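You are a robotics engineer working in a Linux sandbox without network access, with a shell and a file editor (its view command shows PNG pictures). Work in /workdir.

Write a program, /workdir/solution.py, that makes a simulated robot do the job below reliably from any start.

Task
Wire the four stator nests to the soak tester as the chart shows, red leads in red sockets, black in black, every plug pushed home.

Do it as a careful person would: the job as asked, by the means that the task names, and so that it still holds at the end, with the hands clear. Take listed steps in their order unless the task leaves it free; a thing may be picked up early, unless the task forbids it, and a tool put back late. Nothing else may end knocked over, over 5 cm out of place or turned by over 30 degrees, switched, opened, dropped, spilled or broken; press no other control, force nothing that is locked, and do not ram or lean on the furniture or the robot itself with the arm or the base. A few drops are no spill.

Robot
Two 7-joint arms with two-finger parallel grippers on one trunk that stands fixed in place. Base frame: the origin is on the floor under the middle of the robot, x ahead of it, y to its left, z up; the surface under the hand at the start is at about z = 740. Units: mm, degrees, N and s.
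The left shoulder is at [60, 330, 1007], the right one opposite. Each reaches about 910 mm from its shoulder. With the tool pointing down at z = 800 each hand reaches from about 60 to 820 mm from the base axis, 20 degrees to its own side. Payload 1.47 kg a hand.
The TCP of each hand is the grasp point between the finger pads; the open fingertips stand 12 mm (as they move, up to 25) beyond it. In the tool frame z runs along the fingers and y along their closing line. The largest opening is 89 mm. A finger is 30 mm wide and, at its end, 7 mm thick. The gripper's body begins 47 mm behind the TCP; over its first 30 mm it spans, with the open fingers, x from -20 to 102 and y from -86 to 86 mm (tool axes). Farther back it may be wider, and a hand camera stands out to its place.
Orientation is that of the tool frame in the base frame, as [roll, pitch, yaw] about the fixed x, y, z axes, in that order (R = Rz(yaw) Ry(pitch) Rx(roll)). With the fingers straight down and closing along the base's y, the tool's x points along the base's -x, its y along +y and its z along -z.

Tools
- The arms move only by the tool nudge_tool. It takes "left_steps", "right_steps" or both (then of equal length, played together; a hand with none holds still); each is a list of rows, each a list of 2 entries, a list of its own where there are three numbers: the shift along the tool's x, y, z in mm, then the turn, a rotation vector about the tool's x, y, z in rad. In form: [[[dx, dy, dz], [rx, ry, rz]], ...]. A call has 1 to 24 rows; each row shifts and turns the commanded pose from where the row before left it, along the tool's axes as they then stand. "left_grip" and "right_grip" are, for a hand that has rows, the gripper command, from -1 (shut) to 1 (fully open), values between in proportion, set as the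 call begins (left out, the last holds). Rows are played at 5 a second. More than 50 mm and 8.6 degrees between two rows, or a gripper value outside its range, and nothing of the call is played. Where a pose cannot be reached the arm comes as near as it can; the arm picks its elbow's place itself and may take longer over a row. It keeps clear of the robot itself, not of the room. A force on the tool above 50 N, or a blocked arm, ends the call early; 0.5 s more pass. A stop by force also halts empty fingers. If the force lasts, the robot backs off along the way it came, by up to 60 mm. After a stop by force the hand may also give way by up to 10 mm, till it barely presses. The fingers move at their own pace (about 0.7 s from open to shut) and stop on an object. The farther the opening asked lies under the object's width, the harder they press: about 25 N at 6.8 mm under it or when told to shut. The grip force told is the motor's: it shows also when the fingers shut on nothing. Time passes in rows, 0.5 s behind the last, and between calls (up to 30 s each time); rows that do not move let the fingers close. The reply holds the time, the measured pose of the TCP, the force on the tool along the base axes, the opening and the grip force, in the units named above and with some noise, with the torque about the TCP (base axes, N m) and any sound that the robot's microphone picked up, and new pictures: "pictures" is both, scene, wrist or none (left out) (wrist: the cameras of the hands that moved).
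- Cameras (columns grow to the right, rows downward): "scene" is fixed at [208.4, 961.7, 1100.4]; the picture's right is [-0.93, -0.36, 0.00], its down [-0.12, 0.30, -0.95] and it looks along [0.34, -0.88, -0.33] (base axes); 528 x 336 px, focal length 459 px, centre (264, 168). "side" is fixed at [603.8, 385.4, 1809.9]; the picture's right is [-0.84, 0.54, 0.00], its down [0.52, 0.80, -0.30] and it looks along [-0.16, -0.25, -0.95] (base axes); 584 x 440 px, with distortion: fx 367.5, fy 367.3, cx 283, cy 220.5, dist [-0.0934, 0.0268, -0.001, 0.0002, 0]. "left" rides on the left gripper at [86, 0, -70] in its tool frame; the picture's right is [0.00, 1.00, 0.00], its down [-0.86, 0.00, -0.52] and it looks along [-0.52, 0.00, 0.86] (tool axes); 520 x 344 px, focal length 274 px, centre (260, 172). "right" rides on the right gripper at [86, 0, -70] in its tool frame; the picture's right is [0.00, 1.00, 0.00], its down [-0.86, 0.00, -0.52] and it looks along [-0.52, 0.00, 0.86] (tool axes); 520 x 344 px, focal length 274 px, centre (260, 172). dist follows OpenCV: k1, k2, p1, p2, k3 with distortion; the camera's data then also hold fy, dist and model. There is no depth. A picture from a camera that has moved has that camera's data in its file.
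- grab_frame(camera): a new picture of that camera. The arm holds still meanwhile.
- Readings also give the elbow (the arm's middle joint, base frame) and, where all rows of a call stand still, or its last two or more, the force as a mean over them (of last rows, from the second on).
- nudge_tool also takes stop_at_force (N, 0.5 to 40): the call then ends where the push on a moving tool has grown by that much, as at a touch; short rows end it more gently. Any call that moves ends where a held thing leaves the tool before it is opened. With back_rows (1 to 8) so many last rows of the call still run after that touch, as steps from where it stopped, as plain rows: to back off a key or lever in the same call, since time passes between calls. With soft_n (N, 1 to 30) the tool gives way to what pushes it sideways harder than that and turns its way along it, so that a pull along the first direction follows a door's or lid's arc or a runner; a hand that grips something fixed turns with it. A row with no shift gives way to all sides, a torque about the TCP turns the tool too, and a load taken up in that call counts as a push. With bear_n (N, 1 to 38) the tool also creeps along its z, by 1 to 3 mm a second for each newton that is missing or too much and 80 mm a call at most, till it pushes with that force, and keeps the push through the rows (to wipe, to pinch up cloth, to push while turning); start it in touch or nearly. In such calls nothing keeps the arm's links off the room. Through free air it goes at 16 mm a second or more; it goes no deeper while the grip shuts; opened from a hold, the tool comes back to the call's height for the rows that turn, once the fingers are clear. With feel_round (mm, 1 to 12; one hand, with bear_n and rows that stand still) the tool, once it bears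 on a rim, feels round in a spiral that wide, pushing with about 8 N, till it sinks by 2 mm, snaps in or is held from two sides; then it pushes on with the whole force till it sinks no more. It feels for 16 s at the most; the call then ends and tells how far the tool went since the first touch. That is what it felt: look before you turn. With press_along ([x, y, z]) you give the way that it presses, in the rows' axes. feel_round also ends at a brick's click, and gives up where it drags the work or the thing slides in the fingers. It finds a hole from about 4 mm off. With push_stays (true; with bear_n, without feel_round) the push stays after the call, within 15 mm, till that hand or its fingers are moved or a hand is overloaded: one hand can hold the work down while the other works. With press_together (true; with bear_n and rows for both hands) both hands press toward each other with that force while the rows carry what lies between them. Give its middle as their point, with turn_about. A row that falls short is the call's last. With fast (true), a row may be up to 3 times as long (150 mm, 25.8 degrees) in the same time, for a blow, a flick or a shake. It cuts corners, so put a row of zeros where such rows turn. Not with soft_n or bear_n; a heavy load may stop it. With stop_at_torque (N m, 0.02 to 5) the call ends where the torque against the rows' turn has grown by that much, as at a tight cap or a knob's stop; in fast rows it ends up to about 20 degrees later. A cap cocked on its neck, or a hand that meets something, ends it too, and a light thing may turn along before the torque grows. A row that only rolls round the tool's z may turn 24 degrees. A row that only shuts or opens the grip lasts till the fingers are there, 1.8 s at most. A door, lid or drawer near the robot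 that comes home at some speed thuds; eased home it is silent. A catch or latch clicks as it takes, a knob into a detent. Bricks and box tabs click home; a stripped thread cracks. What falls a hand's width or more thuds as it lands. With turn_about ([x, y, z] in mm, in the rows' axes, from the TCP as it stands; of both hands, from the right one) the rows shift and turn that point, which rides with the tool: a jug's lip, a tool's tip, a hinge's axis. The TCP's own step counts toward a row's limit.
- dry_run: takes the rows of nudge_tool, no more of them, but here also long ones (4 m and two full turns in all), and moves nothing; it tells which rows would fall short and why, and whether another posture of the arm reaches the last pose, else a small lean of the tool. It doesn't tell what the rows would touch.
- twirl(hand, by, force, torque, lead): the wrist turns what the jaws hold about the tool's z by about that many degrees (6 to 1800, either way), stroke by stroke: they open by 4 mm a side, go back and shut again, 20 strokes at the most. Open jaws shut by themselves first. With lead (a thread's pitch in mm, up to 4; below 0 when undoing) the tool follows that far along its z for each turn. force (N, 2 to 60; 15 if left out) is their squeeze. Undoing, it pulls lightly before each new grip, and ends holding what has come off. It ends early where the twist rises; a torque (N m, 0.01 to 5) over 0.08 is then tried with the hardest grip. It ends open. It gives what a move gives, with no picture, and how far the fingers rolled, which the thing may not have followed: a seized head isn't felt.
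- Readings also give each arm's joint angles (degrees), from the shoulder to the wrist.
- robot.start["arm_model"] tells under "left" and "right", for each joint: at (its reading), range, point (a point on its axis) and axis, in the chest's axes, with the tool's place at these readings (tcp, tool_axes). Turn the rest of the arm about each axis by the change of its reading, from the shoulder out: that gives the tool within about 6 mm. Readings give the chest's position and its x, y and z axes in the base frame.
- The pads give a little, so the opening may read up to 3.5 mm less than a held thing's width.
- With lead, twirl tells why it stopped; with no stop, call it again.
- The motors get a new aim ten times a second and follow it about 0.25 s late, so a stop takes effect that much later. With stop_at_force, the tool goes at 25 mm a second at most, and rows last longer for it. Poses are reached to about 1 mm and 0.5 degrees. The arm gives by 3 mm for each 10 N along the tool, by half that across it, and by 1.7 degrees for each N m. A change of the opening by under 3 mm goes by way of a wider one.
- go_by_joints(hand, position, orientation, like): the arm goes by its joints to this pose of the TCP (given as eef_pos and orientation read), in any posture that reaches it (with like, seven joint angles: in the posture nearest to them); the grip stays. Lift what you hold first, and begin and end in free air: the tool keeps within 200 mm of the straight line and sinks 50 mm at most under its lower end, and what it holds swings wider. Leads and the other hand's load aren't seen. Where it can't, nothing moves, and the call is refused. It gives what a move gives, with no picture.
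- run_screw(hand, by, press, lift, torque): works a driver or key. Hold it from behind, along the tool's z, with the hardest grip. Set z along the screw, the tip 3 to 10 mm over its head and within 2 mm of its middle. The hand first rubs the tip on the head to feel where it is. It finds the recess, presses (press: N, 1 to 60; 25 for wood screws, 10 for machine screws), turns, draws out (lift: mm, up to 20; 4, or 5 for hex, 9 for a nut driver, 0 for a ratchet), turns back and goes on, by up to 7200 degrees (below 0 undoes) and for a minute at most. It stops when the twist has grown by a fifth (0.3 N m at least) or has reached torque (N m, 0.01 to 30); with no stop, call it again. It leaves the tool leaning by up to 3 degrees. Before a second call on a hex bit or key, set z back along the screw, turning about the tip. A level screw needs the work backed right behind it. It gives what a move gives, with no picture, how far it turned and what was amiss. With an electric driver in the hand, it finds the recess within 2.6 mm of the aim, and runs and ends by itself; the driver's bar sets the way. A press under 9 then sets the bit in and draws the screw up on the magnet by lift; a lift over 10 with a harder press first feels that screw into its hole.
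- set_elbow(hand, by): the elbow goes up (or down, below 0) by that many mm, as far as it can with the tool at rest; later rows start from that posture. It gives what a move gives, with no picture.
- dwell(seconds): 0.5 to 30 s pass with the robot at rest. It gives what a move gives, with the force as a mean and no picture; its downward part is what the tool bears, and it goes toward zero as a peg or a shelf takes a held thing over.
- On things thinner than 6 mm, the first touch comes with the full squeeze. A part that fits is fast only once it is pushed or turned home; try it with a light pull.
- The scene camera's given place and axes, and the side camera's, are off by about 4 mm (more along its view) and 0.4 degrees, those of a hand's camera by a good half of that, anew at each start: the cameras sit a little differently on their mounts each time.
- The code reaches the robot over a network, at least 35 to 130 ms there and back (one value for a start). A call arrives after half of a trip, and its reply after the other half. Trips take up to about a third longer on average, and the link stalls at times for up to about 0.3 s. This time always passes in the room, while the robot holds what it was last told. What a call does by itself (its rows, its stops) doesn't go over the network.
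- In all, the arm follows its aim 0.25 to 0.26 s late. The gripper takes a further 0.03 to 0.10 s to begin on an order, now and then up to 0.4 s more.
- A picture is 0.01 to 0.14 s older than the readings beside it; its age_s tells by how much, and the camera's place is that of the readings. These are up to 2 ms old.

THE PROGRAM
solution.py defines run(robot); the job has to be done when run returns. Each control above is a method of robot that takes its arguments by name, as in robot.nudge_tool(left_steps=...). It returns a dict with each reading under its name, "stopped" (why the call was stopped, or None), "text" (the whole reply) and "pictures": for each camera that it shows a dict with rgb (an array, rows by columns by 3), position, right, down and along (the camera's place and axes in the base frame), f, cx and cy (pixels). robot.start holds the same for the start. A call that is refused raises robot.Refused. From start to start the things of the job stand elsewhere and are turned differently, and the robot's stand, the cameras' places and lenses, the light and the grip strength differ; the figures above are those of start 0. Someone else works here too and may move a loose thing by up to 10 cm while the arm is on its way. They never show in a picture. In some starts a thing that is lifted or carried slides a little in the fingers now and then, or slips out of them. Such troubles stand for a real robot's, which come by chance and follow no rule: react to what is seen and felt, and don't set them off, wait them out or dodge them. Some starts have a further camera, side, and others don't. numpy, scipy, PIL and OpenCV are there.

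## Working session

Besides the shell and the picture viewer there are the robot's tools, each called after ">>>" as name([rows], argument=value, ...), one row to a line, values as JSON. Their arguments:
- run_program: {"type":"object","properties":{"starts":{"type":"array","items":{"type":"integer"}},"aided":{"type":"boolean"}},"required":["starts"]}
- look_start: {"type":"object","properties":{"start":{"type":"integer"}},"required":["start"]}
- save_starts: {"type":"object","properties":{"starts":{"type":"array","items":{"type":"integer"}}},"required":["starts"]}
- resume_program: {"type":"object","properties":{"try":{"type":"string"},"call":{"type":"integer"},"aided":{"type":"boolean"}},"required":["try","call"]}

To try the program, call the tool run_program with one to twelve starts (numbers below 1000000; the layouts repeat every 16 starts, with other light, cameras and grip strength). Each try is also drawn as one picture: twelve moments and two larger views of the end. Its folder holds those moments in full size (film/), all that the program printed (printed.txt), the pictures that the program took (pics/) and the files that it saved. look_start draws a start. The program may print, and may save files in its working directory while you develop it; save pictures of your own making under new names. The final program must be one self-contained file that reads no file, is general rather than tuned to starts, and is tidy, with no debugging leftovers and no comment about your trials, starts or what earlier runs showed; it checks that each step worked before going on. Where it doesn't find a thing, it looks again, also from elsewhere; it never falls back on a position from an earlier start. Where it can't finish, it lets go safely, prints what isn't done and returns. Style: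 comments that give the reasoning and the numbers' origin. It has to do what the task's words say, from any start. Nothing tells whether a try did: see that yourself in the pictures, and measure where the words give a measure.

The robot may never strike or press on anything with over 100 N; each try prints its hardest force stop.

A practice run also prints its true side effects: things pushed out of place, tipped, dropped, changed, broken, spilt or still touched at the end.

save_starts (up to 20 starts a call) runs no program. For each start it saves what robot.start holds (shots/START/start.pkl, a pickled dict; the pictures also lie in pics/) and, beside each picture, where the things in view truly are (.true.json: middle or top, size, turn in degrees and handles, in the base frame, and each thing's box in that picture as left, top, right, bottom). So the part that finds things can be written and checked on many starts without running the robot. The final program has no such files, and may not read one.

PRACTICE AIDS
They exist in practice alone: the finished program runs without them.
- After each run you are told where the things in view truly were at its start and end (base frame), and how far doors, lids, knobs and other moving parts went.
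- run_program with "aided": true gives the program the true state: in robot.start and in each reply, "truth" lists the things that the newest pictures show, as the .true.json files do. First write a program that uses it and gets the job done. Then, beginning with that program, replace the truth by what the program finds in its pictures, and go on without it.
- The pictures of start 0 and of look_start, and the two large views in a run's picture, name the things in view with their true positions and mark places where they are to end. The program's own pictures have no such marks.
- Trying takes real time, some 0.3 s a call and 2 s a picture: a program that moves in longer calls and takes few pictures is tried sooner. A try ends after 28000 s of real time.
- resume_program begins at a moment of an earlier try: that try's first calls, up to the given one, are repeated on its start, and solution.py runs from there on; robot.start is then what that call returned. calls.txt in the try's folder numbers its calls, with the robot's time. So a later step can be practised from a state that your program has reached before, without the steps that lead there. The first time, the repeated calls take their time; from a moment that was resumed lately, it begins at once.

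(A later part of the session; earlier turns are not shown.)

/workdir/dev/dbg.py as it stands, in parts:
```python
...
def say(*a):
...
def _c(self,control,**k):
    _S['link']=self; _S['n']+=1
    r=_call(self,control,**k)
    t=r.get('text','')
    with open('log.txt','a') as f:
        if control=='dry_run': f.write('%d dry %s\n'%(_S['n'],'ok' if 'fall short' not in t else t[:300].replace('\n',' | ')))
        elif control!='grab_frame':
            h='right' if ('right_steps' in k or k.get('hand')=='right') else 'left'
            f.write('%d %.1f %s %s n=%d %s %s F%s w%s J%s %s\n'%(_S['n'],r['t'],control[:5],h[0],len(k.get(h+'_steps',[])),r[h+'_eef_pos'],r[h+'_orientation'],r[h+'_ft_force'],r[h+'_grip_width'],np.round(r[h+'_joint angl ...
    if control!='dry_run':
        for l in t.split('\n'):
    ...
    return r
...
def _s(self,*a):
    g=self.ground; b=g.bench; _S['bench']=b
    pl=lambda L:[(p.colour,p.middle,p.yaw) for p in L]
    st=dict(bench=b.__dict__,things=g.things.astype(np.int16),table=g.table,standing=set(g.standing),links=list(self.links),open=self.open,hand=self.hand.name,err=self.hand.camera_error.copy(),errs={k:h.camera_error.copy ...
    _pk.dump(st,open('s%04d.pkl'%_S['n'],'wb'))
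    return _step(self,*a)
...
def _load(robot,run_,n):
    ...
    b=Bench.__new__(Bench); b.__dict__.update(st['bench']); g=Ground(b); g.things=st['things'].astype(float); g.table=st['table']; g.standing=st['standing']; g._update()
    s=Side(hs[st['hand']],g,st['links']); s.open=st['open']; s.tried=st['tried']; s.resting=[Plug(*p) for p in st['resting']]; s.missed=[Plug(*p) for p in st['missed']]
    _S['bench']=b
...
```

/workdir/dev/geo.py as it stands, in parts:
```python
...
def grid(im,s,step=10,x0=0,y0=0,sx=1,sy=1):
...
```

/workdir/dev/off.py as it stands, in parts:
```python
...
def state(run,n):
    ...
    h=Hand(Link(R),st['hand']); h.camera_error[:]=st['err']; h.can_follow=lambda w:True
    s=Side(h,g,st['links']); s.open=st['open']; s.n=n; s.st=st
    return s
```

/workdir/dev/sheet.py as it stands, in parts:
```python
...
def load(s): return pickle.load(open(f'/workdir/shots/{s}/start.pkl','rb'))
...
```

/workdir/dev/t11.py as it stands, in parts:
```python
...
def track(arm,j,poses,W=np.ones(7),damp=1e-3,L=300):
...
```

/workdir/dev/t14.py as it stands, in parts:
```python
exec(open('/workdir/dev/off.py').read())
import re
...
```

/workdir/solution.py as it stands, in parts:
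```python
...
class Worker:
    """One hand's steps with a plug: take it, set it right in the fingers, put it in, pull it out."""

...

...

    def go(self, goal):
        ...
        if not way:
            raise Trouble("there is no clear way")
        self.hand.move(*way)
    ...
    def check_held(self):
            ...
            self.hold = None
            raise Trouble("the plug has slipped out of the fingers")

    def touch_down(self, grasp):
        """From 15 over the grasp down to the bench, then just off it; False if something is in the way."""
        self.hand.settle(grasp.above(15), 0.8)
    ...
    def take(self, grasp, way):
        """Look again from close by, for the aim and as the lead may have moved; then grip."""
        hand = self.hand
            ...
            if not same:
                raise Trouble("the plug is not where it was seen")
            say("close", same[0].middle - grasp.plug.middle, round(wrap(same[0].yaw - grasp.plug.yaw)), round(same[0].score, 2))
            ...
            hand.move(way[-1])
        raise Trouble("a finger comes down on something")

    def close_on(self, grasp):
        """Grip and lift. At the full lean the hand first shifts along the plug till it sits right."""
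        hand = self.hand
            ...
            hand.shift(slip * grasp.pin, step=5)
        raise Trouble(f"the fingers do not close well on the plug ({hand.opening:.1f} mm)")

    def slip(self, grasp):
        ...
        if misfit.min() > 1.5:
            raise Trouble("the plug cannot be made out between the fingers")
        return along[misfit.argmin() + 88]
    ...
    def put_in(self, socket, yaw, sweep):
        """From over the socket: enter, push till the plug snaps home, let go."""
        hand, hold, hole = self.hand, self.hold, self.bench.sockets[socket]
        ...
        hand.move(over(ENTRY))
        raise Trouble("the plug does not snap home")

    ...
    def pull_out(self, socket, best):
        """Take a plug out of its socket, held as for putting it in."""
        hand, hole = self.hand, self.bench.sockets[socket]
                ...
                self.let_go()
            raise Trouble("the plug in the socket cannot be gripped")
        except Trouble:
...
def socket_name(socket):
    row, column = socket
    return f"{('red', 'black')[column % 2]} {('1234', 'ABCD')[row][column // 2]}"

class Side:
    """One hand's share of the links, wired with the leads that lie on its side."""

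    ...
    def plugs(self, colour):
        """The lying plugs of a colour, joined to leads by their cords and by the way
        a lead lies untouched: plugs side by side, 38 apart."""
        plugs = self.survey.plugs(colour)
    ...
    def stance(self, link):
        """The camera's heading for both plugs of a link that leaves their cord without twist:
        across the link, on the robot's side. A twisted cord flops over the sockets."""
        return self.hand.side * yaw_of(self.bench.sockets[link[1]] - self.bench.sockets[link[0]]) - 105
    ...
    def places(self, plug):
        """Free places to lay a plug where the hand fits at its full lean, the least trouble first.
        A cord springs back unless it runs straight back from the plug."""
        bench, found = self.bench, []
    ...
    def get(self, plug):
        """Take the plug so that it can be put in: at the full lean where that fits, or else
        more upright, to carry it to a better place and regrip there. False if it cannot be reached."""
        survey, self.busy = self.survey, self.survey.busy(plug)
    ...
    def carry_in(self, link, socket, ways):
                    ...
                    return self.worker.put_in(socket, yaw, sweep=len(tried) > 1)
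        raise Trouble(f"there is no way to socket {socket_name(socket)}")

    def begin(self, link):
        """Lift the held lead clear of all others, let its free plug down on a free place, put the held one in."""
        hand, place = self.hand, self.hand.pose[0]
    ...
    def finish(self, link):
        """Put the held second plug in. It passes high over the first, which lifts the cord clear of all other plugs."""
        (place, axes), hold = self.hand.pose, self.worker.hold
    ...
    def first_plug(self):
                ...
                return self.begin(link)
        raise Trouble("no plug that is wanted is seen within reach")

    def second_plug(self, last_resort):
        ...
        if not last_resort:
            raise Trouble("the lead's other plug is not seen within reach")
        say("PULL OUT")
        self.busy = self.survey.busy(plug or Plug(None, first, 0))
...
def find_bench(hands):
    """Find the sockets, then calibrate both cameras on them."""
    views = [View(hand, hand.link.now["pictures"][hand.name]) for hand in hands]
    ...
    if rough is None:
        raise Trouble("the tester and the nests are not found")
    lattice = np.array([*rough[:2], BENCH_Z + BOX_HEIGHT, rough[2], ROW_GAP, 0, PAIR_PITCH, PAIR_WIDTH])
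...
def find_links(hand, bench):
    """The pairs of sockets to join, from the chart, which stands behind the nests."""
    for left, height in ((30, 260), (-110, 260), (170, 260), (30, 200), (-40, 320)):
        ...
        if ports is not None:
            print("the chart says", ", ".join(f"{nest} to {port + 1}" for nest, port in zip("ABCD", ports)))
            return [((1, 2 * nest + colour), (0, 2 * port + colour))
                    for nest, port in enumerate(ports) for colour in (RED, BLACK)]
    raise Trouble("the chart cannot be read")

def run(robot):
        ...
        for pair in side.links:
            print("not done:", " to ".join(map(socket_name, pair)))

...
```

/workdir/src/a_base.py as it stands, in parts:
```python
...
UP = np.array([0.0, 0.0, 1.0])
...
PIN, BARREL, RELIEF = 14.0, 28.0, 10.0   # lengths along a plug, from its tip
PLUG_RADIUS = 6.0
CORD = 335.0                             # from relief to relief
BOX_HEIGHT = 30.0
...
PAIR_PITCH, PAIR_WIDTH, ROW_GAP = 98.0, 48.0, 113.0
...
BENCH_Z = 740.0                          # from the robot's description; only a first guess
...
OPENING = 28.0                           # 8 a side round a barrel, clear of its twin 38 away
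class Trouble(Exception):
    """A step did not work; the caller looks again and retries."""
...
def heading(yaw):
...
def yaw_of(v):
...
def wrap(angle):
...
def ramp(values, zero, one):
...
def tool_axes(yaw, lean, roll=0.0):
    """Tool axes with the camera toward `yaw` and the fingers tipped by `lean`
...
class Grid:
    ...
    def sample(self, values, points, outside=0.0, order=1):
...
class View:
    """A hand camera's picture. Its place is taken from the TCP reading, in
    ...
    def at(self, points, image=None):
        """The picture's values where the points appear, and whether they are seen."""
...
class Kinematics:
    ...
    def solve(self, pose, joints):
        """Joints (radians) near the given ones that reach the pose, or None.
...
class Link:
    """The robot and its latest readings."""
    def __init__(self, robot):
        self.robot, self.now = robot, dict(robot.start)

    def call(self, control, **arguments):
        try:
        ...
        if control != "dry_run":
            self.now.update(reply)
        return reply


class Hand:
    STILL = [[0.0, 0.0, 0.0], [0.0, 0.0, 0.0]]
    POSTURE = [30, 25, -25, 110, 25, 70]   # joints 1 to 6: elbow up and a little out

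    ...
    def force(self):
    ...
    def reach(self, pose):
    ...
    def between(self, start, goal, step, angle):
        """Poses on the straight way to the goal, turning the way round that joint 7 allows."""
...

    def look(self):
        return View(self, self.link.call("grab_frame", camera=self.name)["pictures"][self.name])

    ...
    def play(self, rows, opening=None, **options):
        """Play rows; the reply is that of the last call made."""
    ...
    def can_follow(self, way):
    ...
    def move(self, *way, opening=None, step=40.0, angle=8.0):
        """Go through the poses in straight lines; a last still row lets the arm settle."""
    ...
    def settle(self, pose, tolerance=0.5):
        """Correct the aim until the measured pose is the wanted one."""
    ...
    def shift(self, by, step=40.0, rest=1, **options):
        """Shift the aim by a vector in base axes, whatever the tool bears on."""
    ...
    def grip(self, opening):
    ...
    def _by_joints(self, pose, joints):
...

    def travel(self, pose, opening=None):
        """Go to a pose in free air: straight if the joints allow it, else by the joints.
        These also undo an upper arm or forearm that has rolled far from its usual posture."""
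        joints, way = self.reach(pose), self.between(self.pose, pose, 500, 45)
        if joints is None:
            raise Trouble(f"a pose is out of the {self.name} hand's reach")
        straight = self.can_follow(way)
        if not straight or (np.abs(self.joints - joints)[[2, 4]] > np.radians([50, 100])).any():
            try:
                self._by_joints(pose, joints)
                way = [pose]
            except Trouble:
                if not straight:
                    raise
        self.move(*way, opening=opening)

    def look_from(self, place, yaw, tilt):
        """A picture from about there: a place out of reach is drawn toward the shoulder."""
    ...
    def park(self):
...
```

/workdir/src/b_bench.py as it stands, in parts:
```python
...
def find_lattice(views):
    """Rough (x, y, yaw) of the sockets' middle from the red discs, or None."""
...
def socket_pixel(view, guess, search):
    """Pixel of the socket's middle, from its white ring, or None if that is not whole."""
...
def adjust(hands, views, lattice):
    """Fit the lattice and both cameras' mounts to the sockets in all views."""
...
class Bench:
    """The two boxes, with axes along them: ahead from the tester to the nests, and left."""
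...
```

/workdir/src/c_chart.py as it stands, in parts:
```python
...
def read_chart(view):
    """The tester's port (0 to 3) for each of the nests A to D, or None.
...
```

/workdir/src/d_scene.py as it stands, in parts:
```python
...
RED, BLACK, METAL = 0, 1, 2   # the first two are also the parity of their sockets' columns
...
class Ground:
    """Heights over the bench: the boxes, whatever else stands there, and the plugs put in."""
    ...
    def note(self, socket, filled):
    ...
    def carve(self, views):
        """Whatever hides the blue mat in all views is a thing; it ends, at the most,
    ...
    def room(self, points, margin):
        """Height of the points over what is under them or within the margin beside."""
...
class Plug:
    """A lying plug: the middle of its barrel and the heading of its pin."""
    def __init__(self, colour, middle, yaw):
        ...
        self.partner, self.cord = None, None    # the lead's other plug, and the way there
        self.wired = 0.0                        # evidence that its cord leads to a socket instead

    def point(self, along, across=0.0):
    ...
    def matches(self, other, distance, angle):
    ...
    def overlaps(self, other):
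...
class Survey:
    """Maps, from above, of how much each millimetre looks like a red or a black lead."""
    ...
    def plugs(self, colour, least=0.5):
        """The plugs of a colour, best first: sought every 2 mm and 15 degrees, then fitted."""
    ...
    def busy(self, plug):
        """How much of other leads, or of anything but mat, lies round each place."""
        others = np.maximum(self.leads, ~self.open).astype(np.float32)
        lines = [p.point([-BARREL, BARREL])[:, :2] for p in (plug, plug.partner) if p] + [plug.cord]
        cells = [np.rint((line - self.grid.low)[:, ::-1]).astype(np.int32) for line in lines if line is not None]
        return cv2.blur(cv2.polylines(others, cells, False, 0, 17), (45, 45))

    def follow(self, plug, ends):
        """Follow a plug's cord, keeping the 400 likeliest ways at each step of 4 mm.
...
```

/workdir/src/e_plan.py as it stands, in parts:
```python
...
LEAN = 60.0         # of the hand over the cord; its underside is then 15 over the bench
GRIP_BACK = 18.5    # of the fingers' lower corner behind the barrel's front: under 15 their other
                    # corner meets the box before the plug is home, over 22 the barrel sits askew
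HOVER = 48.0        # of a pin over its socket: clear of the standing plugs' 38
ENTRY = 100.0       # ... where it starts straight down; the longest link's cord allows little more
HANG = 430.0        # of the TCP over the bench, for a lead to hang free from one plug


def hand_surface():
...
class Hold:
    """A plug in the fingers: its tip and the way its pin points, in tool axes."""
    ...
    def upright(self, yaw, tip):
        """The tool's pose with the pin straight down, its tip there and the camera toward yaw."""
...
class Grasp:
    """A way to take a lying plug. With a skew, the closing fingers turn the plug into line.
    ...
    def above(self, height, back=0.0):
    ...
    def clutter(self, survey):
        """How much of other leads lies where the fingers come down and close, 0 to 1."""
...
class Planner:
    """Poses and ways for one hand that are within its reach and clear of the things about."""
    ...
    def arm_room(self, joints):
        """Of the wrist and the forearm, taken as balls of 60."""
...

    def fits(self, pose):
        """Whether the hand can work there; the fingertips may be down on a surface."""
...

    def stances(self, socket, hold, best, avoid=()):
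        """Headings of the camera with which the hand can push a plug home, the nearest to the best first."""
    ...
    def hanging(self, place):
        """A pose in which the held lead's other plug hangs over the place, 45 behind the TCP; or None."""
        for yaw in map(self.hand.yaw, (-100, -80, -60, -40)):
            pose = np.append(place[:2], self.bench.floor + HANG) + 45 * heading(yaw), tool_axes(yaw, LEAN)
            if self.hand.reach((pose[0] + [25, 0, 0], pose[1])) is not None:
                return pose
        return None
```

View /workdir/out/m.png

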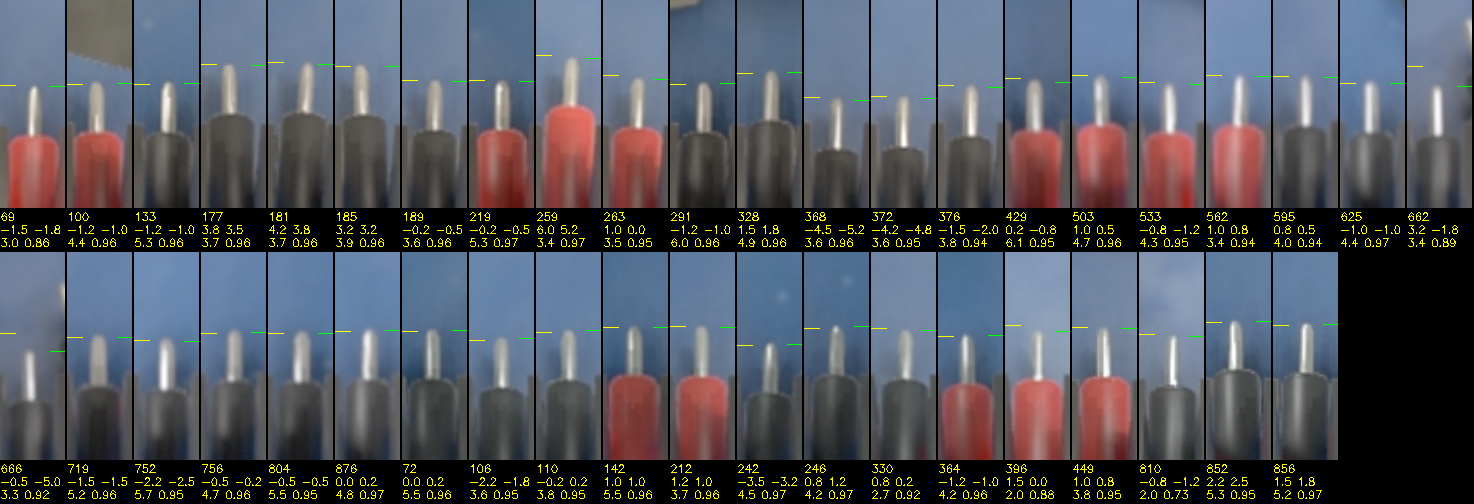

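```bash
cd /workdir && mkdir -p old/src_v2 && cp src/*.py old/src_v2/ && python3 - <<'E'
import re
def sub(path,a,b):
    s=open(path).read(); assert s.count(a)==1,(path,a[:60],s.count(a)); open(path,'w').write(s.replace(a,b))
A='src/a_base.py'
sub(A,'''        self.robot, self.now = robot, dict(robot.start)
''','''        self.robot, self.now = robot, dict(robot.start)
        self.popped = False   # a plug was heard to leave its socket
''')
sub(A,'''            self.now.update(reply)
        return reply
''','''            self.now.update(reply)
            self.popped |= self.heard("pop")
        return reply

    def heard(self, sound):
        return any(line.startswith("heard") and sound in line for line in self.now["text"].splitlines())
''')
sub(A,'''    def travel(self, pose, opening=None):
        """Go to a pose in free air: straight if the joints allow it, else by the joints.
        These also undo an upper arm or forearm that has rolled far from its usual posture."""
        joints, way = self.reach(pose), self.between(self.pose, pose, 500, 45)
        if joints is None:
            raise Trouble(f"a pose is out of the {self.name} hand's reach")
        straight = self.can_follow(way)
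        if not straight or (np.abs(self.joints - joints)[[2, 4]] > np.radians([50, 100])).any():
            try:
                self._by_joints(pose, joints)
                way = [pose]
            except Trouble:
                if not straight:
                    raise
        self.move(*way, opening=opening)
''','''    def travel(self, pose, opening=None):
        """Go to a pose in free air, and arrive in the usual posture: straight
        if that ends in it, else by the joints, which lets the hand swing wider."""
        joints, way = self.reach(pose), self.between(self.pose, pose, 500, 45)
        if joints is None:
            raise Trouble(f"a pose is out of the {self.name} hand's reach")
        ends = self.track(self.joints, [self.pose, pose])
        usual = ends is not None and np.abs(ends[-1] - joints).max() < np.radians(35)
        if not (usual and self.can_follow(way)):
            try:
                self._by_joints(pose, joints)
                return self.grip(opening) if opening and abs(opening - self.opening) > 2 else None
            except Trouble:
                if not self.can_follow(way):
                    raise
        self.move(*way, opening=opening)
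''')
sub(A,'''    def look(self):
        return View(''','''    def track(self, joints, stops):
        """The joints on the way through the stops, or None. Like the robot, this moves them as little as it can."""
        found = [joints]
        for pose in (pose for leg in zip(stops, stops[1:]) for pose in self.between(*leg, 60, 15)):
            found.append(self.arm.solve(pose, found[-1]))
            if found[-1] is None:
                return None
        return found

    def look(self):
        return View(''')

D='src/d_scene.py'
sub(D,'''        """How much of other leads, or of anything but mat, lies round each place."""
        others = np.maximum(self.leads, ~self.open).astype(np.float32)
''','''        """How much of other leads, or of anything but mat, lies round each place.
        A cord through it counts 1, a plug on it 3; from 45 away they count an eighth of that."""
        others = np.maximum(ramp(self.leads, 0.15, 0.7), 0.4 * ~self.open).astype(np.float32)
''')
sub(D,"return cv2.blur(cv2.polylines(others, cells, False, 0, 17), (45, 45))","return 13 * cv2.GaussianBlur(cv2.polylines(others, cells, False, 0, 17), (0, 0), 22)")

P='src/e_plan.py'
sub(P,"GRIP_BACK = 18.5 ","GRIP_BACK = 19.0 ")
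sub(P,'''HANG = 430.0        # of the TCP over the bench, for a lead to hang free from one plug
''','''HANG = 430.0        # of the TCP over the bench, for a lead to hang free from one plug
CLEAR = 225.0       # ... and for the hand to be over everything there, the cords' arches too
''')
s=open(P).read()
i=s.index('    def fits(self, pose):'); j=s.index('    def stances(')
s=s[:i]+'''    def fits(self, pose, bend=-90):
        """Whether the hand can work there, the wrist bent by at least that; the fingertips may be down on a surface."""
        if self.room(pose, 8, self.BODY) < 4 or self.room(pose, 4, self.FINGERS) < -1:
            return False
        joints = self.hand.reach(pose)
        return joints is not None and joints[5] > np.radians(bend) and self.arm_room(joints) > 0

    def easy(self, pose):
        """Whether it fits with the wrist well bent and the forearm not turned over.
        A wrist that goes through its straight position comes down on the boxes."""
        return self.fits(pose, 22) and abs(self.hand.reach(pose)[4]) < np.radians(115)

    def through(self, stops, hold=None):
        """The way through the stops, if it is within reach and no tighter than at its ends; else None."""
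        stops = stops[:1] + [b for a, b in zip(stops, stops[1:]) if np.any(a[0] != b[0])]
        points = np.vstack([self.FINGERS, self.BODY] + ([hold.points()] if hold else []))
        wanted = min(12, self.room(stops[0], 16, points), self.room(stops[-1], 16, points)) - 1
        legs = list(zip(stops, stops[1:]))
        if any(self.room(pose, 4, points) < -1 or self.room(pose, 16, points) < wanted
               for leg in legs for pose in self.hand.between(*leg, 12, 5)):
            return None
        here = np.linalg.norm(stops[0][0] - self.hand.pose[0]) < 10
        start = self.hand.joints if here else self.hand.reach(stops[0])
        joints = None if start is None else self.hand.track(start, stops)
        if joints is None or any(self.arm_room(j) < 0 for j in joints[1:]):
            return None
        return [pose for leg in legs for pose in self.hand.between(*leg, 500, 45)]

    def route(self, start, goal, hold=None):
        """A way to the goal: straight, or else up, over and down, as low as will do; or None."""
        way = self.through([start, goal], hold)
        for rise in (0, 35, 70, 120, 190):
            level = max(start[0][2], goal[0][2]) + rise
            way = way or self.through([start, *[(np.append(p[:2], level), a) for p, a in (start, goal)], goal], hold)
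        return way

    def approach(self, grasp):
        """A pose high over the plug, and one under it that shows the plug just past the fingertips; or None."""
        if self.easy(grasp.pose) and self.easy(grasp.above(30)):
            for (height, back), nearer in itertools.product(((35, 45), (50, 25), (70, 0)), (0, 50, 100)):
                place, axes = look = grasp.above(height, back)
                high = np.array([place[0] - nearer, place[1], self.bench.floor + CLEAR]), axes
                if (self.fits(look) and self.easy(high) and self.through([high, look])
                        and self.route(look, grasp.above(15))):
                    return high, look
        return None

'''+s[j:]
s=s.replace('''        for yaw in map(self.hand.yaw, (-100, -80, -60, -40)):
            pose = np.append(place[:2], self.bench.floor + HANG) + 45 * heading(yaw), tool_axes(yaw, LEAN)
            if self.hand.reach((pose[0] + [25, 0, 0], pose[1])) is not None:
''','''        for yaw in map(self.hand.yaw, (-100, -80, -60, -40)):
            pose = np.append(place[:2], self.bench.floor + HANG) + 45 * heading(yaw), tool_axes(yaw, LEAN)
            if self.hand.reach((pose[0] + [25, 0, 0], pose[1])) is not None:
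''')
open(P,'w').write(s)
E
cat > src/f_work.py <<'E'


# ------------------------------------------------------------- the handwork

class Worker:
    """One hand's steps with a plug: take it, set it right in the fingers, put it in, pull it out."""

    CAGE = 17.0   # an opening in which a barrel is free but cannot turn away

    def __init__(self, hand, ground):
        self.hand, self.ground, self.bench = hand, ground, ground.bench
        self.plan = Planner(hand, ground)
        self.hold = None   # of the plug in the fingers

    def go(self, goal):
        way = self.plan.route(self.hand.pose, goal, self.hold)
        if not way:
            raise Trouble("there is no clear way")
        self.hand.move(*way)

    def rise(self):
        """Up to where the hand is clear of the bench: straight, or as nearly so as the arm can."""
        hand, level = self.hand, self.bench.floor + CLEAR
        place, axes = hand.pose
        if place[2] > level - 25:
            return
        goals = [(np.array([place[0] + ahead, place[1] + hand.side * out, level]), axes)
                 for ahead, out in ((0, 0), (40, 0), (-40, 0), (20, 50), (-90, 0))]
        for goal in goals:
            if hand.can_follow([goal]):
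                return hand.move(goal)
        # A joint is at its end. Only a change of posture frees it, and that needs some air first.
        hand.shift(max(0.0, level - 75 - place[2]) * UP)
        hand.travel(next((goal for goal in goals if hand.reach(goal) is not None), goals[0]))

    def check_held(self):
        if self.hand.opening < 2 * PLUG_RADIUS - 3:   # a barrel reads 12.3
            self.hold = None
            raise Trouble("the plug has slipped out of the fingers")

    def touch_down(self, grasp):
        """From 15 over the grasp down to the bench, then just off it; False if something is in the way."""
        self.hand.settle(grasp.above(15), 1.0)
        self.hand.shift(-17 * UP, step=2.5, stop_at_force=3)
        high = self.hand.pose[0][2] - grasp.pose[0][2]
        say("touch", round(high, 1))
        self.hand.shift((0.8 + max(self.hand.force[2], 0) / 4) * UP, rest=0)
        return high < 4.5   # a cord under a finger does no harm

    def take(self, grasp, high, look):
        """Look again from close by, for the aim and as the lead may have moved; then grip."""
        hand = self.hand
        hand.travel(high)
        way = self.plan.through([hand.pose, look])
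        if not way:
            raise Trouble("there is no clear way down")
        hand.move(*way, opening=grasp.opening)
        for _ in range(2):
            close = Survey(self.ground, [hand.look()], grasp.plug.middle, (75, 75))
            same = [p for p in close.plugs(grasp.plug.colour, 0.35) if p.matches(grasp.plug, 16, 30)]
            if not same:
                raise Trouble("the plug is not where it was seen")
            plug = min(same, key=lambda p: np.linalg.norm(p.middle - grasp.plug.middle))
            say("close", plug.middle - grasp.plug.middle, round(wrap(plug.yaw - grasp.plug.yaw)), round(plug.score, 2))
            turned = Grasp(plug, grasp.lean, grasp.skew)
            grasp = turned if self.plan.fits(turned.pose) else Grasp(plug, grasp.lean, wrap(grasp.yaw - plug.yaw))
            self.go(grasp.above(15))
            if self.touch_down(grasp):
                return self.close_on(grasp)
            hand.shift(10 * UP, rest=0)
            self.go(look)
        raise Trouble("a finger comes down on something")

    def close_on(self, grasp):
        """Grip and lift. At the full lean the hand first shifts along the plug till it sits right."""
        hand = self.hand
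        for attempt in range(6):
            hand.grip(0)
            if not 5 < hand.opening < 2 * PLUG_RADIUS + 3:
                break
            slip = self.slip(grasp) if grasp.lean == LEAN else 0.0
            if abs(slip) < 1.7 and hand.opening > 2 * PLUG_RADIUS - 2:
                place, axes = hand.pose
                tip = place + axes @ grasp.hold.tip + slip * grasp.pin
                pin = heading(yaw_of(axes[:, 1]) + 90)
                self.hold = Hold((place, axes), np.append(tip[:2], grasp.plug.middle[2]), pin)
                hand.move((place + 30 * UP, axes))
                return self.check_held()
            hand.grip(self.CAGE + 1.5 * attempt)   # wider each time, as a finger may drag the plug along
            hand.shift(slip * grasp.pin, step=5)
        raise Trouble(f"the fingers do not close well on the plug ({hand.opening:.1f} mm)")

    def slip(self, grasp):
        """How much farther than meant the plug lies out of the fingers, from its bare pin.
        That is a stripe 12 long, paler than what is beside it; the barrel's rim hides the rest."""
        view, (place, axes) = self.hand.look(), self.hand.pose
        tip = np.append((place + axes @ grasp.hold.tip)[:2], grasp.plug.middle[2])
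        along, across = np.arange(-32, 20, 0.25), np.arange(-8, 8.1, 0.25)
        rgb, _ = view.at(Plug(None, tip, grasp.yaw).point(along[:, None], across))
        pale = np.log(rgb[..., :2].min(2) + 10)
        pattern = np.repeat([-1.0, 1.0, -1.0], [24, 48, 24]) / 48
        found = []
        for middle in np.arange(-2.0, 2.1, 0.5):
            aside = np.abs(across - middle)
            stripe = pale[:, aside < 1.3].mean(1) - pale[:, (aside > 3.5) & (aside < 5.5)].mean(1)
            match = np.correlate(stripe, pattern)
            found.append((match.max(), along[match.argmax() + 72]))
        contrast, slip = max(found)
        say("slip", slip, round(float(contrast), 2), round(self.hand.opening, 1))
        if contrast < 0.2:
            raise Trouble("the plug cannot be made out between the fingers")
        return slip

    def regrip(self, goal, lean):
        """Lay the held plug at the goal, and go to the full lean while it lies between the loose fingers."""
        hand, down = self.hand, Grasp(goal, lean)
        self.go(down.above(15))
        self.check_held()
        touched = self.touch_down(down)
        hand.grip(self.CAGE)
        self.hold = None
        tilt = [Grasp(goal, step).above(1.5) for step in np.linspace(lean, LEAN, 10)]
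        if not touched or not self.plan.through(tilt):
            raise Trouble("the plug cannot be gripped anew there")
        hand.move(*tilt[1:])
        hand.settle(Grasp(goal).above(0.8), 0.8)
        self.close_on(Grasp(goal))

    def put_in(self, socket, yaw, sweep):
        """From over the socket: enter, push till the plug snaps home, let go."""
        hand, hold, hole = self.hand, self.hold, self.bench.sockets[socket]

        def over(height, aside=0.0):
            return hold.upright(yaw, hole + height * UP + aside)

        sweep = socket_pixel(hand.look(), hole, 4) is None or sweep
        hand.move(over(3))
        if sweep:   # a cord may lie across the socket: the pin circles it to push that aside
            hand.move(*[over(2, 13 * heading(yaw + a)) for a in range(0, 406, 45)], over(3))
        hand.settle(over(3), 1.2)
        for push, search in ((16, 5), (20, 8), (24, 8)):   # a plug snaps at about 11 N
            self.check_held()
            hand.play([hand.STILL] * 3, bear_n=push, feel_round=search, press_along=hold.axis.tolist())
            sunk = over(0)[0][2] - hand.pose[0][2]
            say("feel", hand.pose[0] - over(0)[0], hand.link.heard("snap"), "sweep" * sweep)
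            if hand.link.heard("snap"):
                self.ground.note(socket, True)
                return self.let_go()
            say("look", hand.look().n)
            if sunk > PIN + 1:   # the fingers are down on the box, as the plug has slid back: grip it higher
                hand.grip(self.CAGE)
                hand.move((hand.pose[0] + 7 * UP, hand.pose[1]))
                hand.grip(0)
            else:
                hand.move(over(3))
        hand.shift(25 * UP, step=4)
        hand.move(over(ENTRY))
        raise Trouble("the plug does not snap home")

    def let_go(self):
        """Open, and draw the fingers off the plug, upward and a little backward."""
        hand = self.hand
        hand.grip(max(OPENING, hand.opening))
        self.hold = None
        place, axes = hand.pose
        way = (place + 25 * UP - 15 * axes[:, 2], axes), (place + 60 * UP - 25 * axes[:, 2], axes)
        if place[2] < self.bench.floor + CLEAR - 50 and hand.can_follow(way):
            hand.move(*way)

    def pull_out(self, socket, best):
        """Take a plug out of its socket, held as for putting it in."""
        hand, hole = self.hand, self.bench.sockets[socket]
        hold = Grasp(Plug(None, hole, 0)).hold
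        self.ground.note(socket, False)
        try:
            for yaw in self.plan.stances(socket, hold, best)[:6:2]:
                entry, home = (hold.upright(yaw, hole + h * UP) for h in (ENTRY, -PIN))
                self.rise()
                hand.travel((entry[0] + 60 * UP, entry[1]), OPENING)
                hand.move((home[0] + 45 * UP, home[1]))
                hand.settle((home[0] + 45 * UP, home[1]), 1.2)
                if not hand.shift(-45 * UP, step=5, stop_at_force=6)["stopped"]:
                    hand.settle(home, 1.0)
                    hand.grip(0)
                    if abs(hand.opening - 2 * PLUG_RADIUS) < 2:
                        self.hold, popped = hold, hand.link.popped
                        hand.shift(25 * UP, step=4)
                        hand.link.popped = popped   # this pop is meant
                        hand.move(entry)
                        return self.check_held()
                self.let_go()
            raise Trouble("the plug in the socket cannot be gripped")
        except Trouble:
            self.ground.note(socket, True)
            hand.link.popped = True   # a look will tell whether it is still in
            raise
E
```

```text
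(no output)
```

```bash
cd /workdir && cat > src/g_job.py <<'E'


# ------------------------------------------------------------------ the job

def socket_name(socket):
    row, column = socket
    return f"{('red', 'black')[column % 2]} {('1234', 'ABCD')[row][column // 2]}"


class Side:
    """One hand's share of the links, wired with the leads that lie on its side."""

    # Places to look from, as arguments of look. The fingers hide a part of each picture.
    NEAR = [(0, 130, 320), (0, 290, 320)]
    WIDE = [(-150, 170, 330, -110), (130, 170, 330, -70)]
    FAR = [(110, 350, 340, -90, 12), (-110, 350, 340, -90, 12)]

    def __init__(self, hand, ground, links):
        self.hand, self.ground, self.bench = hand, ground, ground.bench
        self.worker = Worker(hand, ground)
        self.plan = self.worker.plan
        # The outer socket comes first: the lead's other plug can then lie on the mat beside the boxes.
        self.links = [tuple(sorted(link, key=lambda socket: hand.side * socket[1])) for link in links]
        self.begun = None     # the link last begun
        self.resting = []     # the other leads' plugs, as they lay then
        self.laid = None      # where its free plug was last laid
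        self.options = {}     # for each socket, where a free plug can be laid
        self.tried_grasps, self.tried_stances, self.tried_landings = [], [], []
        self.survey = self.busy = None

    @property
    def to_do(self):
        return [link for link in self.links if not self.ground.standing.issuperset(link)]

    @property
    def first(self):
        """The place of the socket whose lead waits for its second plug to be put in, or None."""
        if self.begun in self.to_do and self.begun[0] in self.ground.standing:
            return self.bench.sockets[self.begun[0]]
        return None

    # -- looking

    def look(self, ahead, out, height, yaw=-90, tilt=0):
        self.worker.rise()
        place = self.bench.point(ahead, self.hand.side * (self.bench.end + out), height)
        return self.hand.look_from(place, self.hand.yaw(yaw), tilt)

    def look_about(self, wide):
        places = wide * self.WIDE + self.NEAR
        middle = self.bench.point(0, self.hand.side * (self.bench.end + 190))
        self.survey = Survey(self.ground, [self.look(*place) for place in places], middle, (350, 260))

    def check_sockets(self):
        """Strike off the sockets whose whole ring shows in a slanting view: a plug would hide part of it."""
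        self.hand.link.popped = False
        for out in (-20, -170):
            view = self.look(-190, out, 290, 180, 20)
            for socket in list(self.ground.standing):
                if socket_pixel(view, self.bench.sockets[socket], 3) is not None:
                    print("socket", socket_name(socket), "has lost its plug")
                    self.ground.note(socket, False)

    def plugs(self, colour):
        """The lying plugs of a colour, joined to leads by their cords and by the way
        a lead lies untouched: plugs side by side, 38 apart."""
        plugs = self.survey.plugs(colour)
        ends = [(p.point(-BARREL / 2 - RELIEF), p.yaw, CORD - 50) for p in plugs]
        traces = [self.survey.follow(plug, ends) for plug in plugs]
        bonds = []
        for (i, a), (j, b) in itertools.combinations(enumerate(plugs), 2):
            along, across = ((b.middle - a.middle) @ heading(a.yaw + q) for q in (0, 90))
            twins = abs(wrap(a.yaw - b.yaw)) < 15 and abs(along) < 12 and abs(abs(across) - 38) < 8
            bonds.append((max(traces[i][j][0], traces[j][i][0]) + 0.6 * twins, i, j))
        for bond, i, j in sorted(bonds, reverse=True):
            a, b = plugs[i], plugs[j]
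            if a.partner is None and b.partner is None and bond > 0.55:
                a.partner, b.partner, a.cord, b.cord = b, a, traces[i][j][1], traces[j][i][1]
        return plugs

    def free_plug(self):
        """The other plug of the lead that has one plug in, or None. It is the one that has come to
        the others; where those have moved too, it has no partner and lies about where it was laid."""
        colour = self.begun[0][1] % 2
        plugs, others = self.plugs(colour), [p for p in self.resting if p.colour == colour]
        fresh = [p for p in plugs if not any(p.matches(other, 6, 12) for other in others)]
        say("loose", [(round(np.linalg.norm(p.middle - self.first)), round(np.linalg.norm(p.middle - self.laid)), round(float(p.score), 2), p.partner is None) for p in fresh], "of", len(plugs), len(others))
        if len(fresh) > 1 or len(plugs) - len(fresh) < len(others):
            fresh = [p for p in fresh if p.partner is None and np.linalg.norm(p.middle - self.laid) < 90]
        fresh = [p for p in fresh if np.linalg.norm(p.middle - self.first) < CORD + 25]
        if len(fresh) != 1:
            return None
        fresh[0].partner, fresh[0].cord = None, fresh[0].point([0, -150])[:, :2]
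        return fresh[0]

    # -- choosing

    def stance(self, link):
        """The camera's heading for both plugs of a link that leaves their cord without twist:
        across the link, on the robot's side. A twisted cord flops over the sockets."""
        return self.hand.side * yaw_of(self.bench.sockets[link[1]] - self.bench.sockets[link[0]]) - 105

    def crowded(self, places):
        return self.survey.grid.sample(self.busy, places, outside=5.0)

    def mat_places(self):
        return [self.bench.point(ahead, self.hand.side * (self.bench.end + out), PLUG_RADIUS)
                for ahead in range(-200, 201, 20) for out in range(80, 301, 20)]

    def goals(self, plug):
        """Free places to lay a plug where the hand fits at its full lean, the least trouble first.
        A cord springs back unless it runs straight back from the plug."""
        anchor, found = plug.point(-150) if self.first is None else self.first, []
        for place, twist in itertools.product(self.mat_places(), (-120, -105, -90, -75, -60, 75, 90, 105)):
            goal = Plug(plug.colour, place, self.hand.yaw(twist))
            cord = (place - anchor)[:2]
            bend = abs(wrap(goal.yaw - yaw_of(cord)))
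            if self.first is None or (200 < np.linalg.norm(cord) < 295 and bend < 50):
                found.append((np.linalg.norm(place - plug.middle) / 150 + bend / 60, goal))
        crowds = self.crowded([goal.middle for _, goal in found])
        ranked = (found[i][1] for i in np.argsort([cost for cost, _ in found] + 1.5 * crowds))
        return (goal for goal in ranked if all(self.plan.easy(Grasp(goal).above(0, back)) for back in (10, -15)))

    def landings(self, socket):
        """How a lead's free plug may come to lie, the least trouble first: (trouble, plug, hand's pose).
        It comes down on its pin and falls toward the socket. At 285 from there the cord has no
        slack to speak of; slack makes it bow out and hang on a stator."""
        if socket not in self.options:
            self.options[socket] = []
            for twist, distance in itertools.product(range(50, 141, 10), (225, 255, 285)):
                yaw = self.hand.yaw(twist)
                place = self.bench.sockets[socket] + distance * heading(yaw) + (PLUG_RADIUS - BOX_HEIGHT) * UP
                plug = Plug(None, place, yaw)
                hang = self.plan.hanging(plug.point(30))
                if hang is not None and self.plan.easy(Grasp(plug, 20).pose):
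                    direct = np.mean([self.plan.easy(Grasp(plug, LEAN, skew).pose) for skew in (-15, 0, 15)])
                    self.options[socket].append((abs(twist - 90) / 70 + (285 - distance) / 80 - 0.4 * direct, plug, hang))
        found = []
        for trouble, plug, hang in self.options[socket]:
            crowd = 1.5 * self.crowded(plug.point([-25, 0, 25])).mean() + 0.2 * self.crowded(plug.point([-100, -60])).mean()
            tried = sum(np.linalg.norm(plug.middle - place) < 45 for s, place in self.tried_landings if s == socket)
            found.append((trouble + crowd + tried, plug, hang))
        return sorted(found, key=lambda landing: landing[0])

    def grasps(self, plug):
        """The ways to take a plug, the least trouble first."""
        tried = [g for g in self.tried_grasps if plug.matches(g.plug, 10, 15)]

        def trouble(grasp):
            alike = sum(1 + (abs(g.skew - grasp.skew) < 20) for g in tried if (g.lean == LEAN) == (grasp.lean == LEAN))
            detour = 0 if grasp.lean == LEAN else 1.2 + abs(grasp.lean - 10) / 100
            return (grasp.skew / 25) ** 2 + 10 * grasp.clutter(self.survey) + detour + alike

        return sorted((Grasp(plug, lean, skew) for lean in (LEAN, 40, 20, 0, -25)
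                       for skew in (0, 15, -15, 30, -30, 45, -45)), key=trouble)

    # -- doing

    def get(self, plug):
        """Take the plug so that it can be put in: at the full lean where that fits, or else
        more upright, to carry it to a better place and regrip there. False if it cannot be reached."""
        self.busy, goals = self.survey.busy(plug), None
        for grasp in self.grasps(plug):
            poses, goal = self.plan.approach(grasp), None
            if poses and grasp.lean != LEAN:
                goals = goals or list(itertools.islice(self.goals(plug), 10))
                goal = next((g for g in goals if self.plan.easy(Grasp(g, grasp.lean).pose)
                             and self.plan.route(grasp.above(30), Grasp(g, grasp.lean).above(15), grasp.hold)), None)
            if poses and (goal or grasp.lean == LEAN):
                say("FETCH" if goal else "TAKE", plug.middle[:2].round(), round(plug.yaw), grasp.lean, grasp.skew, "cl", round(grasp.clutter(self.survey), 2), *(("to", goal.middle[:2].round(), goal.yaw) if goal else ()))
                self.tried_grasps.append(grasp)
                self.worker.take(grasp, *poses)
                if goal:
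                    self.laid = self.laid if self.first is None else goal.middle
                    self.worker.regrip(goal, grasp.lean)
                return True
        return False

    def follow_one(self, ways, **pace):
        """Carry the held plug along the first of the ways (lists of poses) that is clear and within reach."""
        for stops in ways:
            way = self.plan.through([self.hand.pose, *stops], self.worker.hold)
            if way and self.hand.can_follow(way):
                self.hand.move(*way, **pace)
                self.worker.check_held()
                return True
        return False

    def carry_in(self, link, socket, ways):
        """Put the held plug in; `ways` gives the ways to the socket for a heading of the camera."""
        hand, hold = self.hand, self.worker.hold
        tried = [yaw for s, yaw in self.tried_stances if s == socket]
        for yaw in self.plan.stances(socket, hold, self.stance(link), tried)[:10]:
            hover, home = (hold.upright(yaw, self.bench.sockets[socket] + h * UP) for h in (HOVER, -PIN - 5))
            for stops in ways(yaw):
                way = self.plan.through([hand.pose, *stops, hover], hold)
                if way and hand.can_follow(way + [home]):
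                    say("CARRY", socket_name(socket), "psi", yaw, len(stops))
                    hand.move(*way, step=30, angle=7.5)
                    self.worker.check_held()
                    self.tried_stances.append((socket, yaw))
                    return self.worker.put_in(socket, yaw, sweep=bool(tried))
        raise Trouble(f"there is no way to socket {socket_name(socket)}")

    def begin(self, link):
        """Lift the held lead clear of all others, let its free plug down on a free place, put the held one in."""
        hand, (place, axes) = self.hand, self.hand.pose
        self.begun, yaw = link, yaw_of(axes[:, 1]) + 90

        def lifts(hang):
            for share in (0, 0.25, 0.5, 0.75, 1):
                top = self.plan.hanging(place + share * (hang[0] - place))
                if top is not None:
                    yield [(place + 60 * UP, axes), top]
                    yield [(place + 40 * UP, axes), (0.5 * (place + top[0]), tool_axes(yaw, 20)), top]

        for trouble, plug, hang in self.landings(link[0])[:6]:
            if self.follow_one(lifts(hang)):
                say("SPREAD", plug.middle[:2].round(), round(plug.yaw), round(np.linalg.norm(plug.middle - self.bench.sockets[link[0]])), round(trouble, 1), "top", hand.pose[0].round())
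                self.laid = plug.middle
                self.tried_landings.append((link[0], plug.middle))
                # Twelve rows last two swings of the hanging plug, which leaves it at rest.
                if self.follow_one([[hang]], step=max(np.linalg.norm(hang[0] - hand.pose[0]), 1.0) / 11.5):
                    return self.carry_in(link, link[0], lambda yaw: [[]])
                break
        raise Trouble("the lead cannot be lifted and laid out")

    def finish(self):
        """Put the held second plug in. It passes high over the first, which lifts the cord clear of all other plugs."""
        (place, axes), hold = self.hand.pose, self.worker.hold
        first, second = (self.bench.sockets[socket] for socket in self.begun)

        def ways(yaw):
            for height, lean in itertools.product((200, 140), (20, LEAN)):
                lifted = place + 0.35 * (first - place) + 130 * UP, tool_axes(yaw_of(axes[:, 1]) + 90, lean)
                yield [(place + 0.05 * (first - place) + 50 * UP, axes), lifted,
                       hold.upright(yaw, first + height * UP), hold.upright(yaw, second + ENTRY * UP)]

        self.carry_in(self.begun, self.begun[1], ways)

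    def first_plug(self):
        """Choose a lead and a link of its colour, and begin it."""
        plugs, tasks = [p for colour in (RED, BLACK) for p in self.plugs(colour)], []
        for plug in plugs:
            lead = [p.point(np.arange(-24, 28, 4))[:, :2] for p in (plug, plug.partner) if p]
            lead = np.vstack(lead + ([] if plug.cord is None else [plug.cord]))
            over = self.survey.mean[1 - plug.colour] - self.survey.mean[plug.colour]
            trouble = (min((self.survey.grid.sample(over, lead) > 0.4).sum(), 3)   # another lead lies on it
                       + 2 * (plug.partner is None) - plug.score + 10 * Grasp(plug).clutter(self.survey)
                       + (not self.plan.easy(Grasp(plug).pose))
                       + sum(plug.matches(g.plug, 10, 15) for g in self.tried_grasps))
            self.busy = self.survey.busy(plug)
            for link in self.to_do:
                if link[0][1] % 2 == plug.colour and self.landings(link[0]):
                    # Leads near the boxes first, which clears the way for the cords; the outermost sockets last.
                    way = np.linalg.norm(plug.middle - self.bench.sockets[link[0]] - 40 * self.bench.ahead)
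                    outermost = link[0][1] in (0, 7)
                    tasks.append((trouble + self.landings(link[0])[0][0] + way / 200 + 0.4 * outermost, plug, link))
        for _, plug, link in sorted(tasks, key=lambda task: task[0]):
            self.resting = [p for p in plugs if p is not plug and p is not plug.partner]
            self.laid = plug.point(-150)
            if self.get(plug):
                return self.begin(link)
        raise Trouble("no plug that is wanted is seen within reach")

    def lay_anew(self, link, socket, plug=None):
        """Pull a lead's one plug out and begin the link again: that frees its other plug wherever it lies."""
        say("PULL OUT")
        self.resting = [p for colour in (RED, BLACK) for p in self.survey.plugs(colour) if not (plug and p.overlaps(plug))]
        self.busy = self.survey.busy(plug or Plug(None, self.bench.sockets[socket], 0))
        self.laid = self.bench.point(0, self.hand.side * (self.bench.end + 250))
        self.worker.pull_out(socket, self.stance(link))
        self.begin(link)

    def put_away(self):
        """After a failed step: put a held plug down on the mat, and get the fingers clear."""
        hand, hold, (place, axes) = self.hand, self.worker.hold, self.hand.pose

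        def ways():
            anchor, spots = self.laid if self.first is None else self.first, np.array(self.mat_places())
            cord = np.linalg.norm(spots - anchor, axis=1)
            trouble = self.crowded(spots) + np.abs(cord - 220) / 50 + np.linalg.norm(spots - place, axis=1) / 200
            over = np.append((place if self.first is None else anchor)[:2], self.bench.top + 200)
            for spot, twist in itertools.product(spots[np.argsort(trouble)[:5]], (-160, -120, -80)):
                yield [hold.upright(hand.yaw(twist), tip) for tip in (over, spot + 90 * UP, spot)]

        if hold is not None and hand.opening > 2 * PLUG_RADIUS - 3:
            level = abs(axes[2] @ hold.axis) < 0.3 and place[2] < self.bench.floor + 150
            if not level and self.follow_one(ways()):
                self.laid = hand.pose[0]
            else:
                hand.shift((self.bench.floor + 20 - place[2]) * UP, step=5, stop_at_force=3)
        self.worker.let_go()

    def step(self, failures):
        """Put one plug in. After a failure the look is wider; after two, a lead with one plug in is laid anew."""
        self.look_about(wide=failures > 0)
        if self.first is not None:
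            plug = self.free_plug()
            if plug is not None and failures % 3 < 2 and self.get(plug):
                return self.finish()
            if failures == 0:
                raise Trouble("the lead's other plug is not seen within reach")
            return self.lay_anew(self.begun, self.begun[0], plug)
        for link in self.to_do:
            for socket in self.ground.standing.intersection(link):
                return self.lay_anew(link, socket)
        self.first_plug()

    def wire(self):
        """Work until all links are wired and a last look confirms it, or nothing helps."""
        failures, checked = 0, False
        for _ in range(40):
            try:
                if self.hand.link.popped or not (self.to_do or checked):
                    self.check_sockets()
                    checked = not self.to_do
                if not self.to_do or failures > 6:
                    break
                self.step(failures)
                failures = 0
            except Trouble as trouble:
                failures += 1
                print(f"{self.hand.name} hand: {trouble}")
                say("TROUBLE", trouble)
                for recover in (self.put_away, self.worker.let_go):
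                    if attempt(recover):
                        break
        for leave in (self.worker.rise, self.hand.park):
            attempt(leave)


def attempt(action):
    """Whether the action went through."""
    try:
        action()
    except Trouble as trouble:
        print(trouble)
        return False
    return True


def find_bench(hands):
    """Find the sockets, then calibrate both cameras on them."""
    views = [View(hand, hand.link.now["pictures"][hand.name]) for hand in hands]
    hands[1].park()
    rough = find_lattice(views)
    for place, tilt in (([380, 60, 1120], 42), ([430, 60, 1120], 25), ([380, -60, 1150], 50), ([400, 200, 1150], 35)):
        if rough is None:
            views.append(hands[0].look_from(place, 180, tilt))
            rough = find_lattice(views)
    if rough is None:
        raise Trouble("the tester and the nests are not found")
    lattice = np.array([*rough[:2], BENCH_Z + BOX_HEIGHT, rough[2], ROW_GAP, 0, PAIR_PITCH, PAIR_WIDTH])
    bench, views = Bench(lattice), []
    for number, hand in enumerate(hands):
        for ahead, out, height, yaw, tilt in ((-110, 60, 270, 180, 32), (-170, 60, 170, 180, 62),
                                              (-30, -20, 180, -90, 45), (-30, 110, 240, -90, 0)):
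            views.append((number, hand.look_from(bench.point(ahead, hand.side * out, height), hand.yaw(yaw), tilt)))
        hand.park()
    return Bench(adjust(hands, views, lattice)), [view for _, view in views]


def find_links(hand, bench):
    """The pairs of sockets to join, from the chart, which stands behind the nests."""
    for left, height in ((30, 260), (-110, 260), (170, 260), (30, 200), (-40, 320)):
        ports = read_chart(hand.look_from(bench.point(-50, left, height), 180, 84))
        if ports is not None:
            print("the chart says", ", ".join(f"{nest} to {port + 1}" for nest, port in zip("ABCD", ports)))
            return [((1, 2 * nest + colour), (0, 2 * port + colour))
                    for nest, port in enumerate(ports) for colour in (RED, BLACK)]
    raise Trouble("the chart cannot be read")


def wire_all(hands):
    """Each hand wires the two red and the two black links nearest to its side."""
    bench, views = find_bench(hands)
    links = sorted(find_links(hands[0], bench), key=lambda pair: pair[0][1] + pair[1][1])
    ground, sides = Ground(bench), []
    for hand in hands:
        nearest = [[pair for pair in links[::hand.side] if pair[0][1] % 2 == colour] for colour in (RED, BLACK)]
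        sides.append(Side(hand, ground, nearest[RED][:2] + nearest[BLACK][:2]))
        views += [sides[-1].look(*place) for place in Side.WIDE + Side.NEAR + Side.FAR]
        ground.carve(views)
        sides[-1].wire()
    for side in sides:   # one hand may have pulled out a plug of the other's, or cleared the way for it
        if side.to_do:
            side.wire()
    undone = [" to ".join(map(socket_name, link)) for side in sides for link in side.to_do]
    print("not done: " + ", ".join(undone) if undone else "all eight leads are wired")


def run(robot):
    link = Link(robot)
    hands = [Hand(link, "left"), Hand(link, "right")]
    if not attempt(lambda: wire_all(hands)):
        print("the wiring is not done")
        for hand in hands:
            attempt(hand.park)
E
python3 - <<'E'
def sub(path,a,b):
    s=open(path).read(); assert s.count(a)==1,(path,a[:60],s.count(a)); open(path,'w').write(s.replace(a,b))
sub('/workdir/src/d_scene.py','''        self.wired = 0.0                        # evidence that its cord leads to a socket instead
''','')
D='/workdir/dev/dbg.py'
sub(D,"links=list(self.links),open=self.open,","links=list(self.links),begun=self.begun,laid=self.laid,popped=self.hand.link.popped,")
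sub(D,"missed=pl(self.missed),tried=self.tried,","grasps=[(pl([q.plug])[0],q.lean,q.skew) for q in self.tried_grasps],stances=self.tried_stances,landings=self.tried_landings,")
sub(D,"s.open=st['open']; s.tried=st['tried']; s.resting=[Plug(*p) for p in st['resting']]; s.missed=[Plug(*p) for p in st['missed']]","s.begun=st['begun']; s.laid=st['laid']; s.tried_stances=st['stances']; s.tried_landings=st['landings']; s.resting=[Plug(*p) for p in st['resting']]; s.tried_grasps=[Grasp(Plug(*p),a,b) for p,a,b in st['grasps']]")
sub(D,"elif control!='grab_frame':\n            h='right' if ('right_steps' in k or k.get('hand')=='right') else 'left'","else:\n            h='right' if ('right_steps' in k or k.get('hand')=='right' or k.get('camera')=='right') else 'left'")
O='/workdir/dev/off.py'
sub(O,"s.open=st['open']; s.n=n","s.begun=st.get('begun',st.get('open')); s.laid=st.get('laid'); s.resting=[Plug(*p) for p in st['resting']]; s.n=n")
E
cat > dev/t15.py <<'E'
exec(open('/workdir/dev/off.py').read())
import json
def bench_of(n):
    T=[]
    for f in glob.glob(f'/workdir/shots/{n}/pics/*.true.json'): 
        d=json.load(open(f)); T+=d if isinstance(d,list) else d.get('things',d)
    return T
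T=bench_of(0); 
print({t['name'] for t in T}); print([t for t in T if 'plug' in t['name']][0]); print([t for t in T if 'tester' in t['name']][:1])
E
python3 dev/t15.py | cut -c1-900; ls shots
```

```text
{'black lead', 'red plug', 'red lead', 'black plug'}
{'name': 'red plug', 'centre': [400.0, 386.0, 746.0], 'size': [12.0, 12.0, 52.0], 'yaw': 178.0, 'tilt': 90, 'foot_top_z': [739.0, 753.0], 'box': [336, 288, 347, 304]}
[]
0
1
10
11
12
13
14
15
2
3
4
5
6
7
8
9
```

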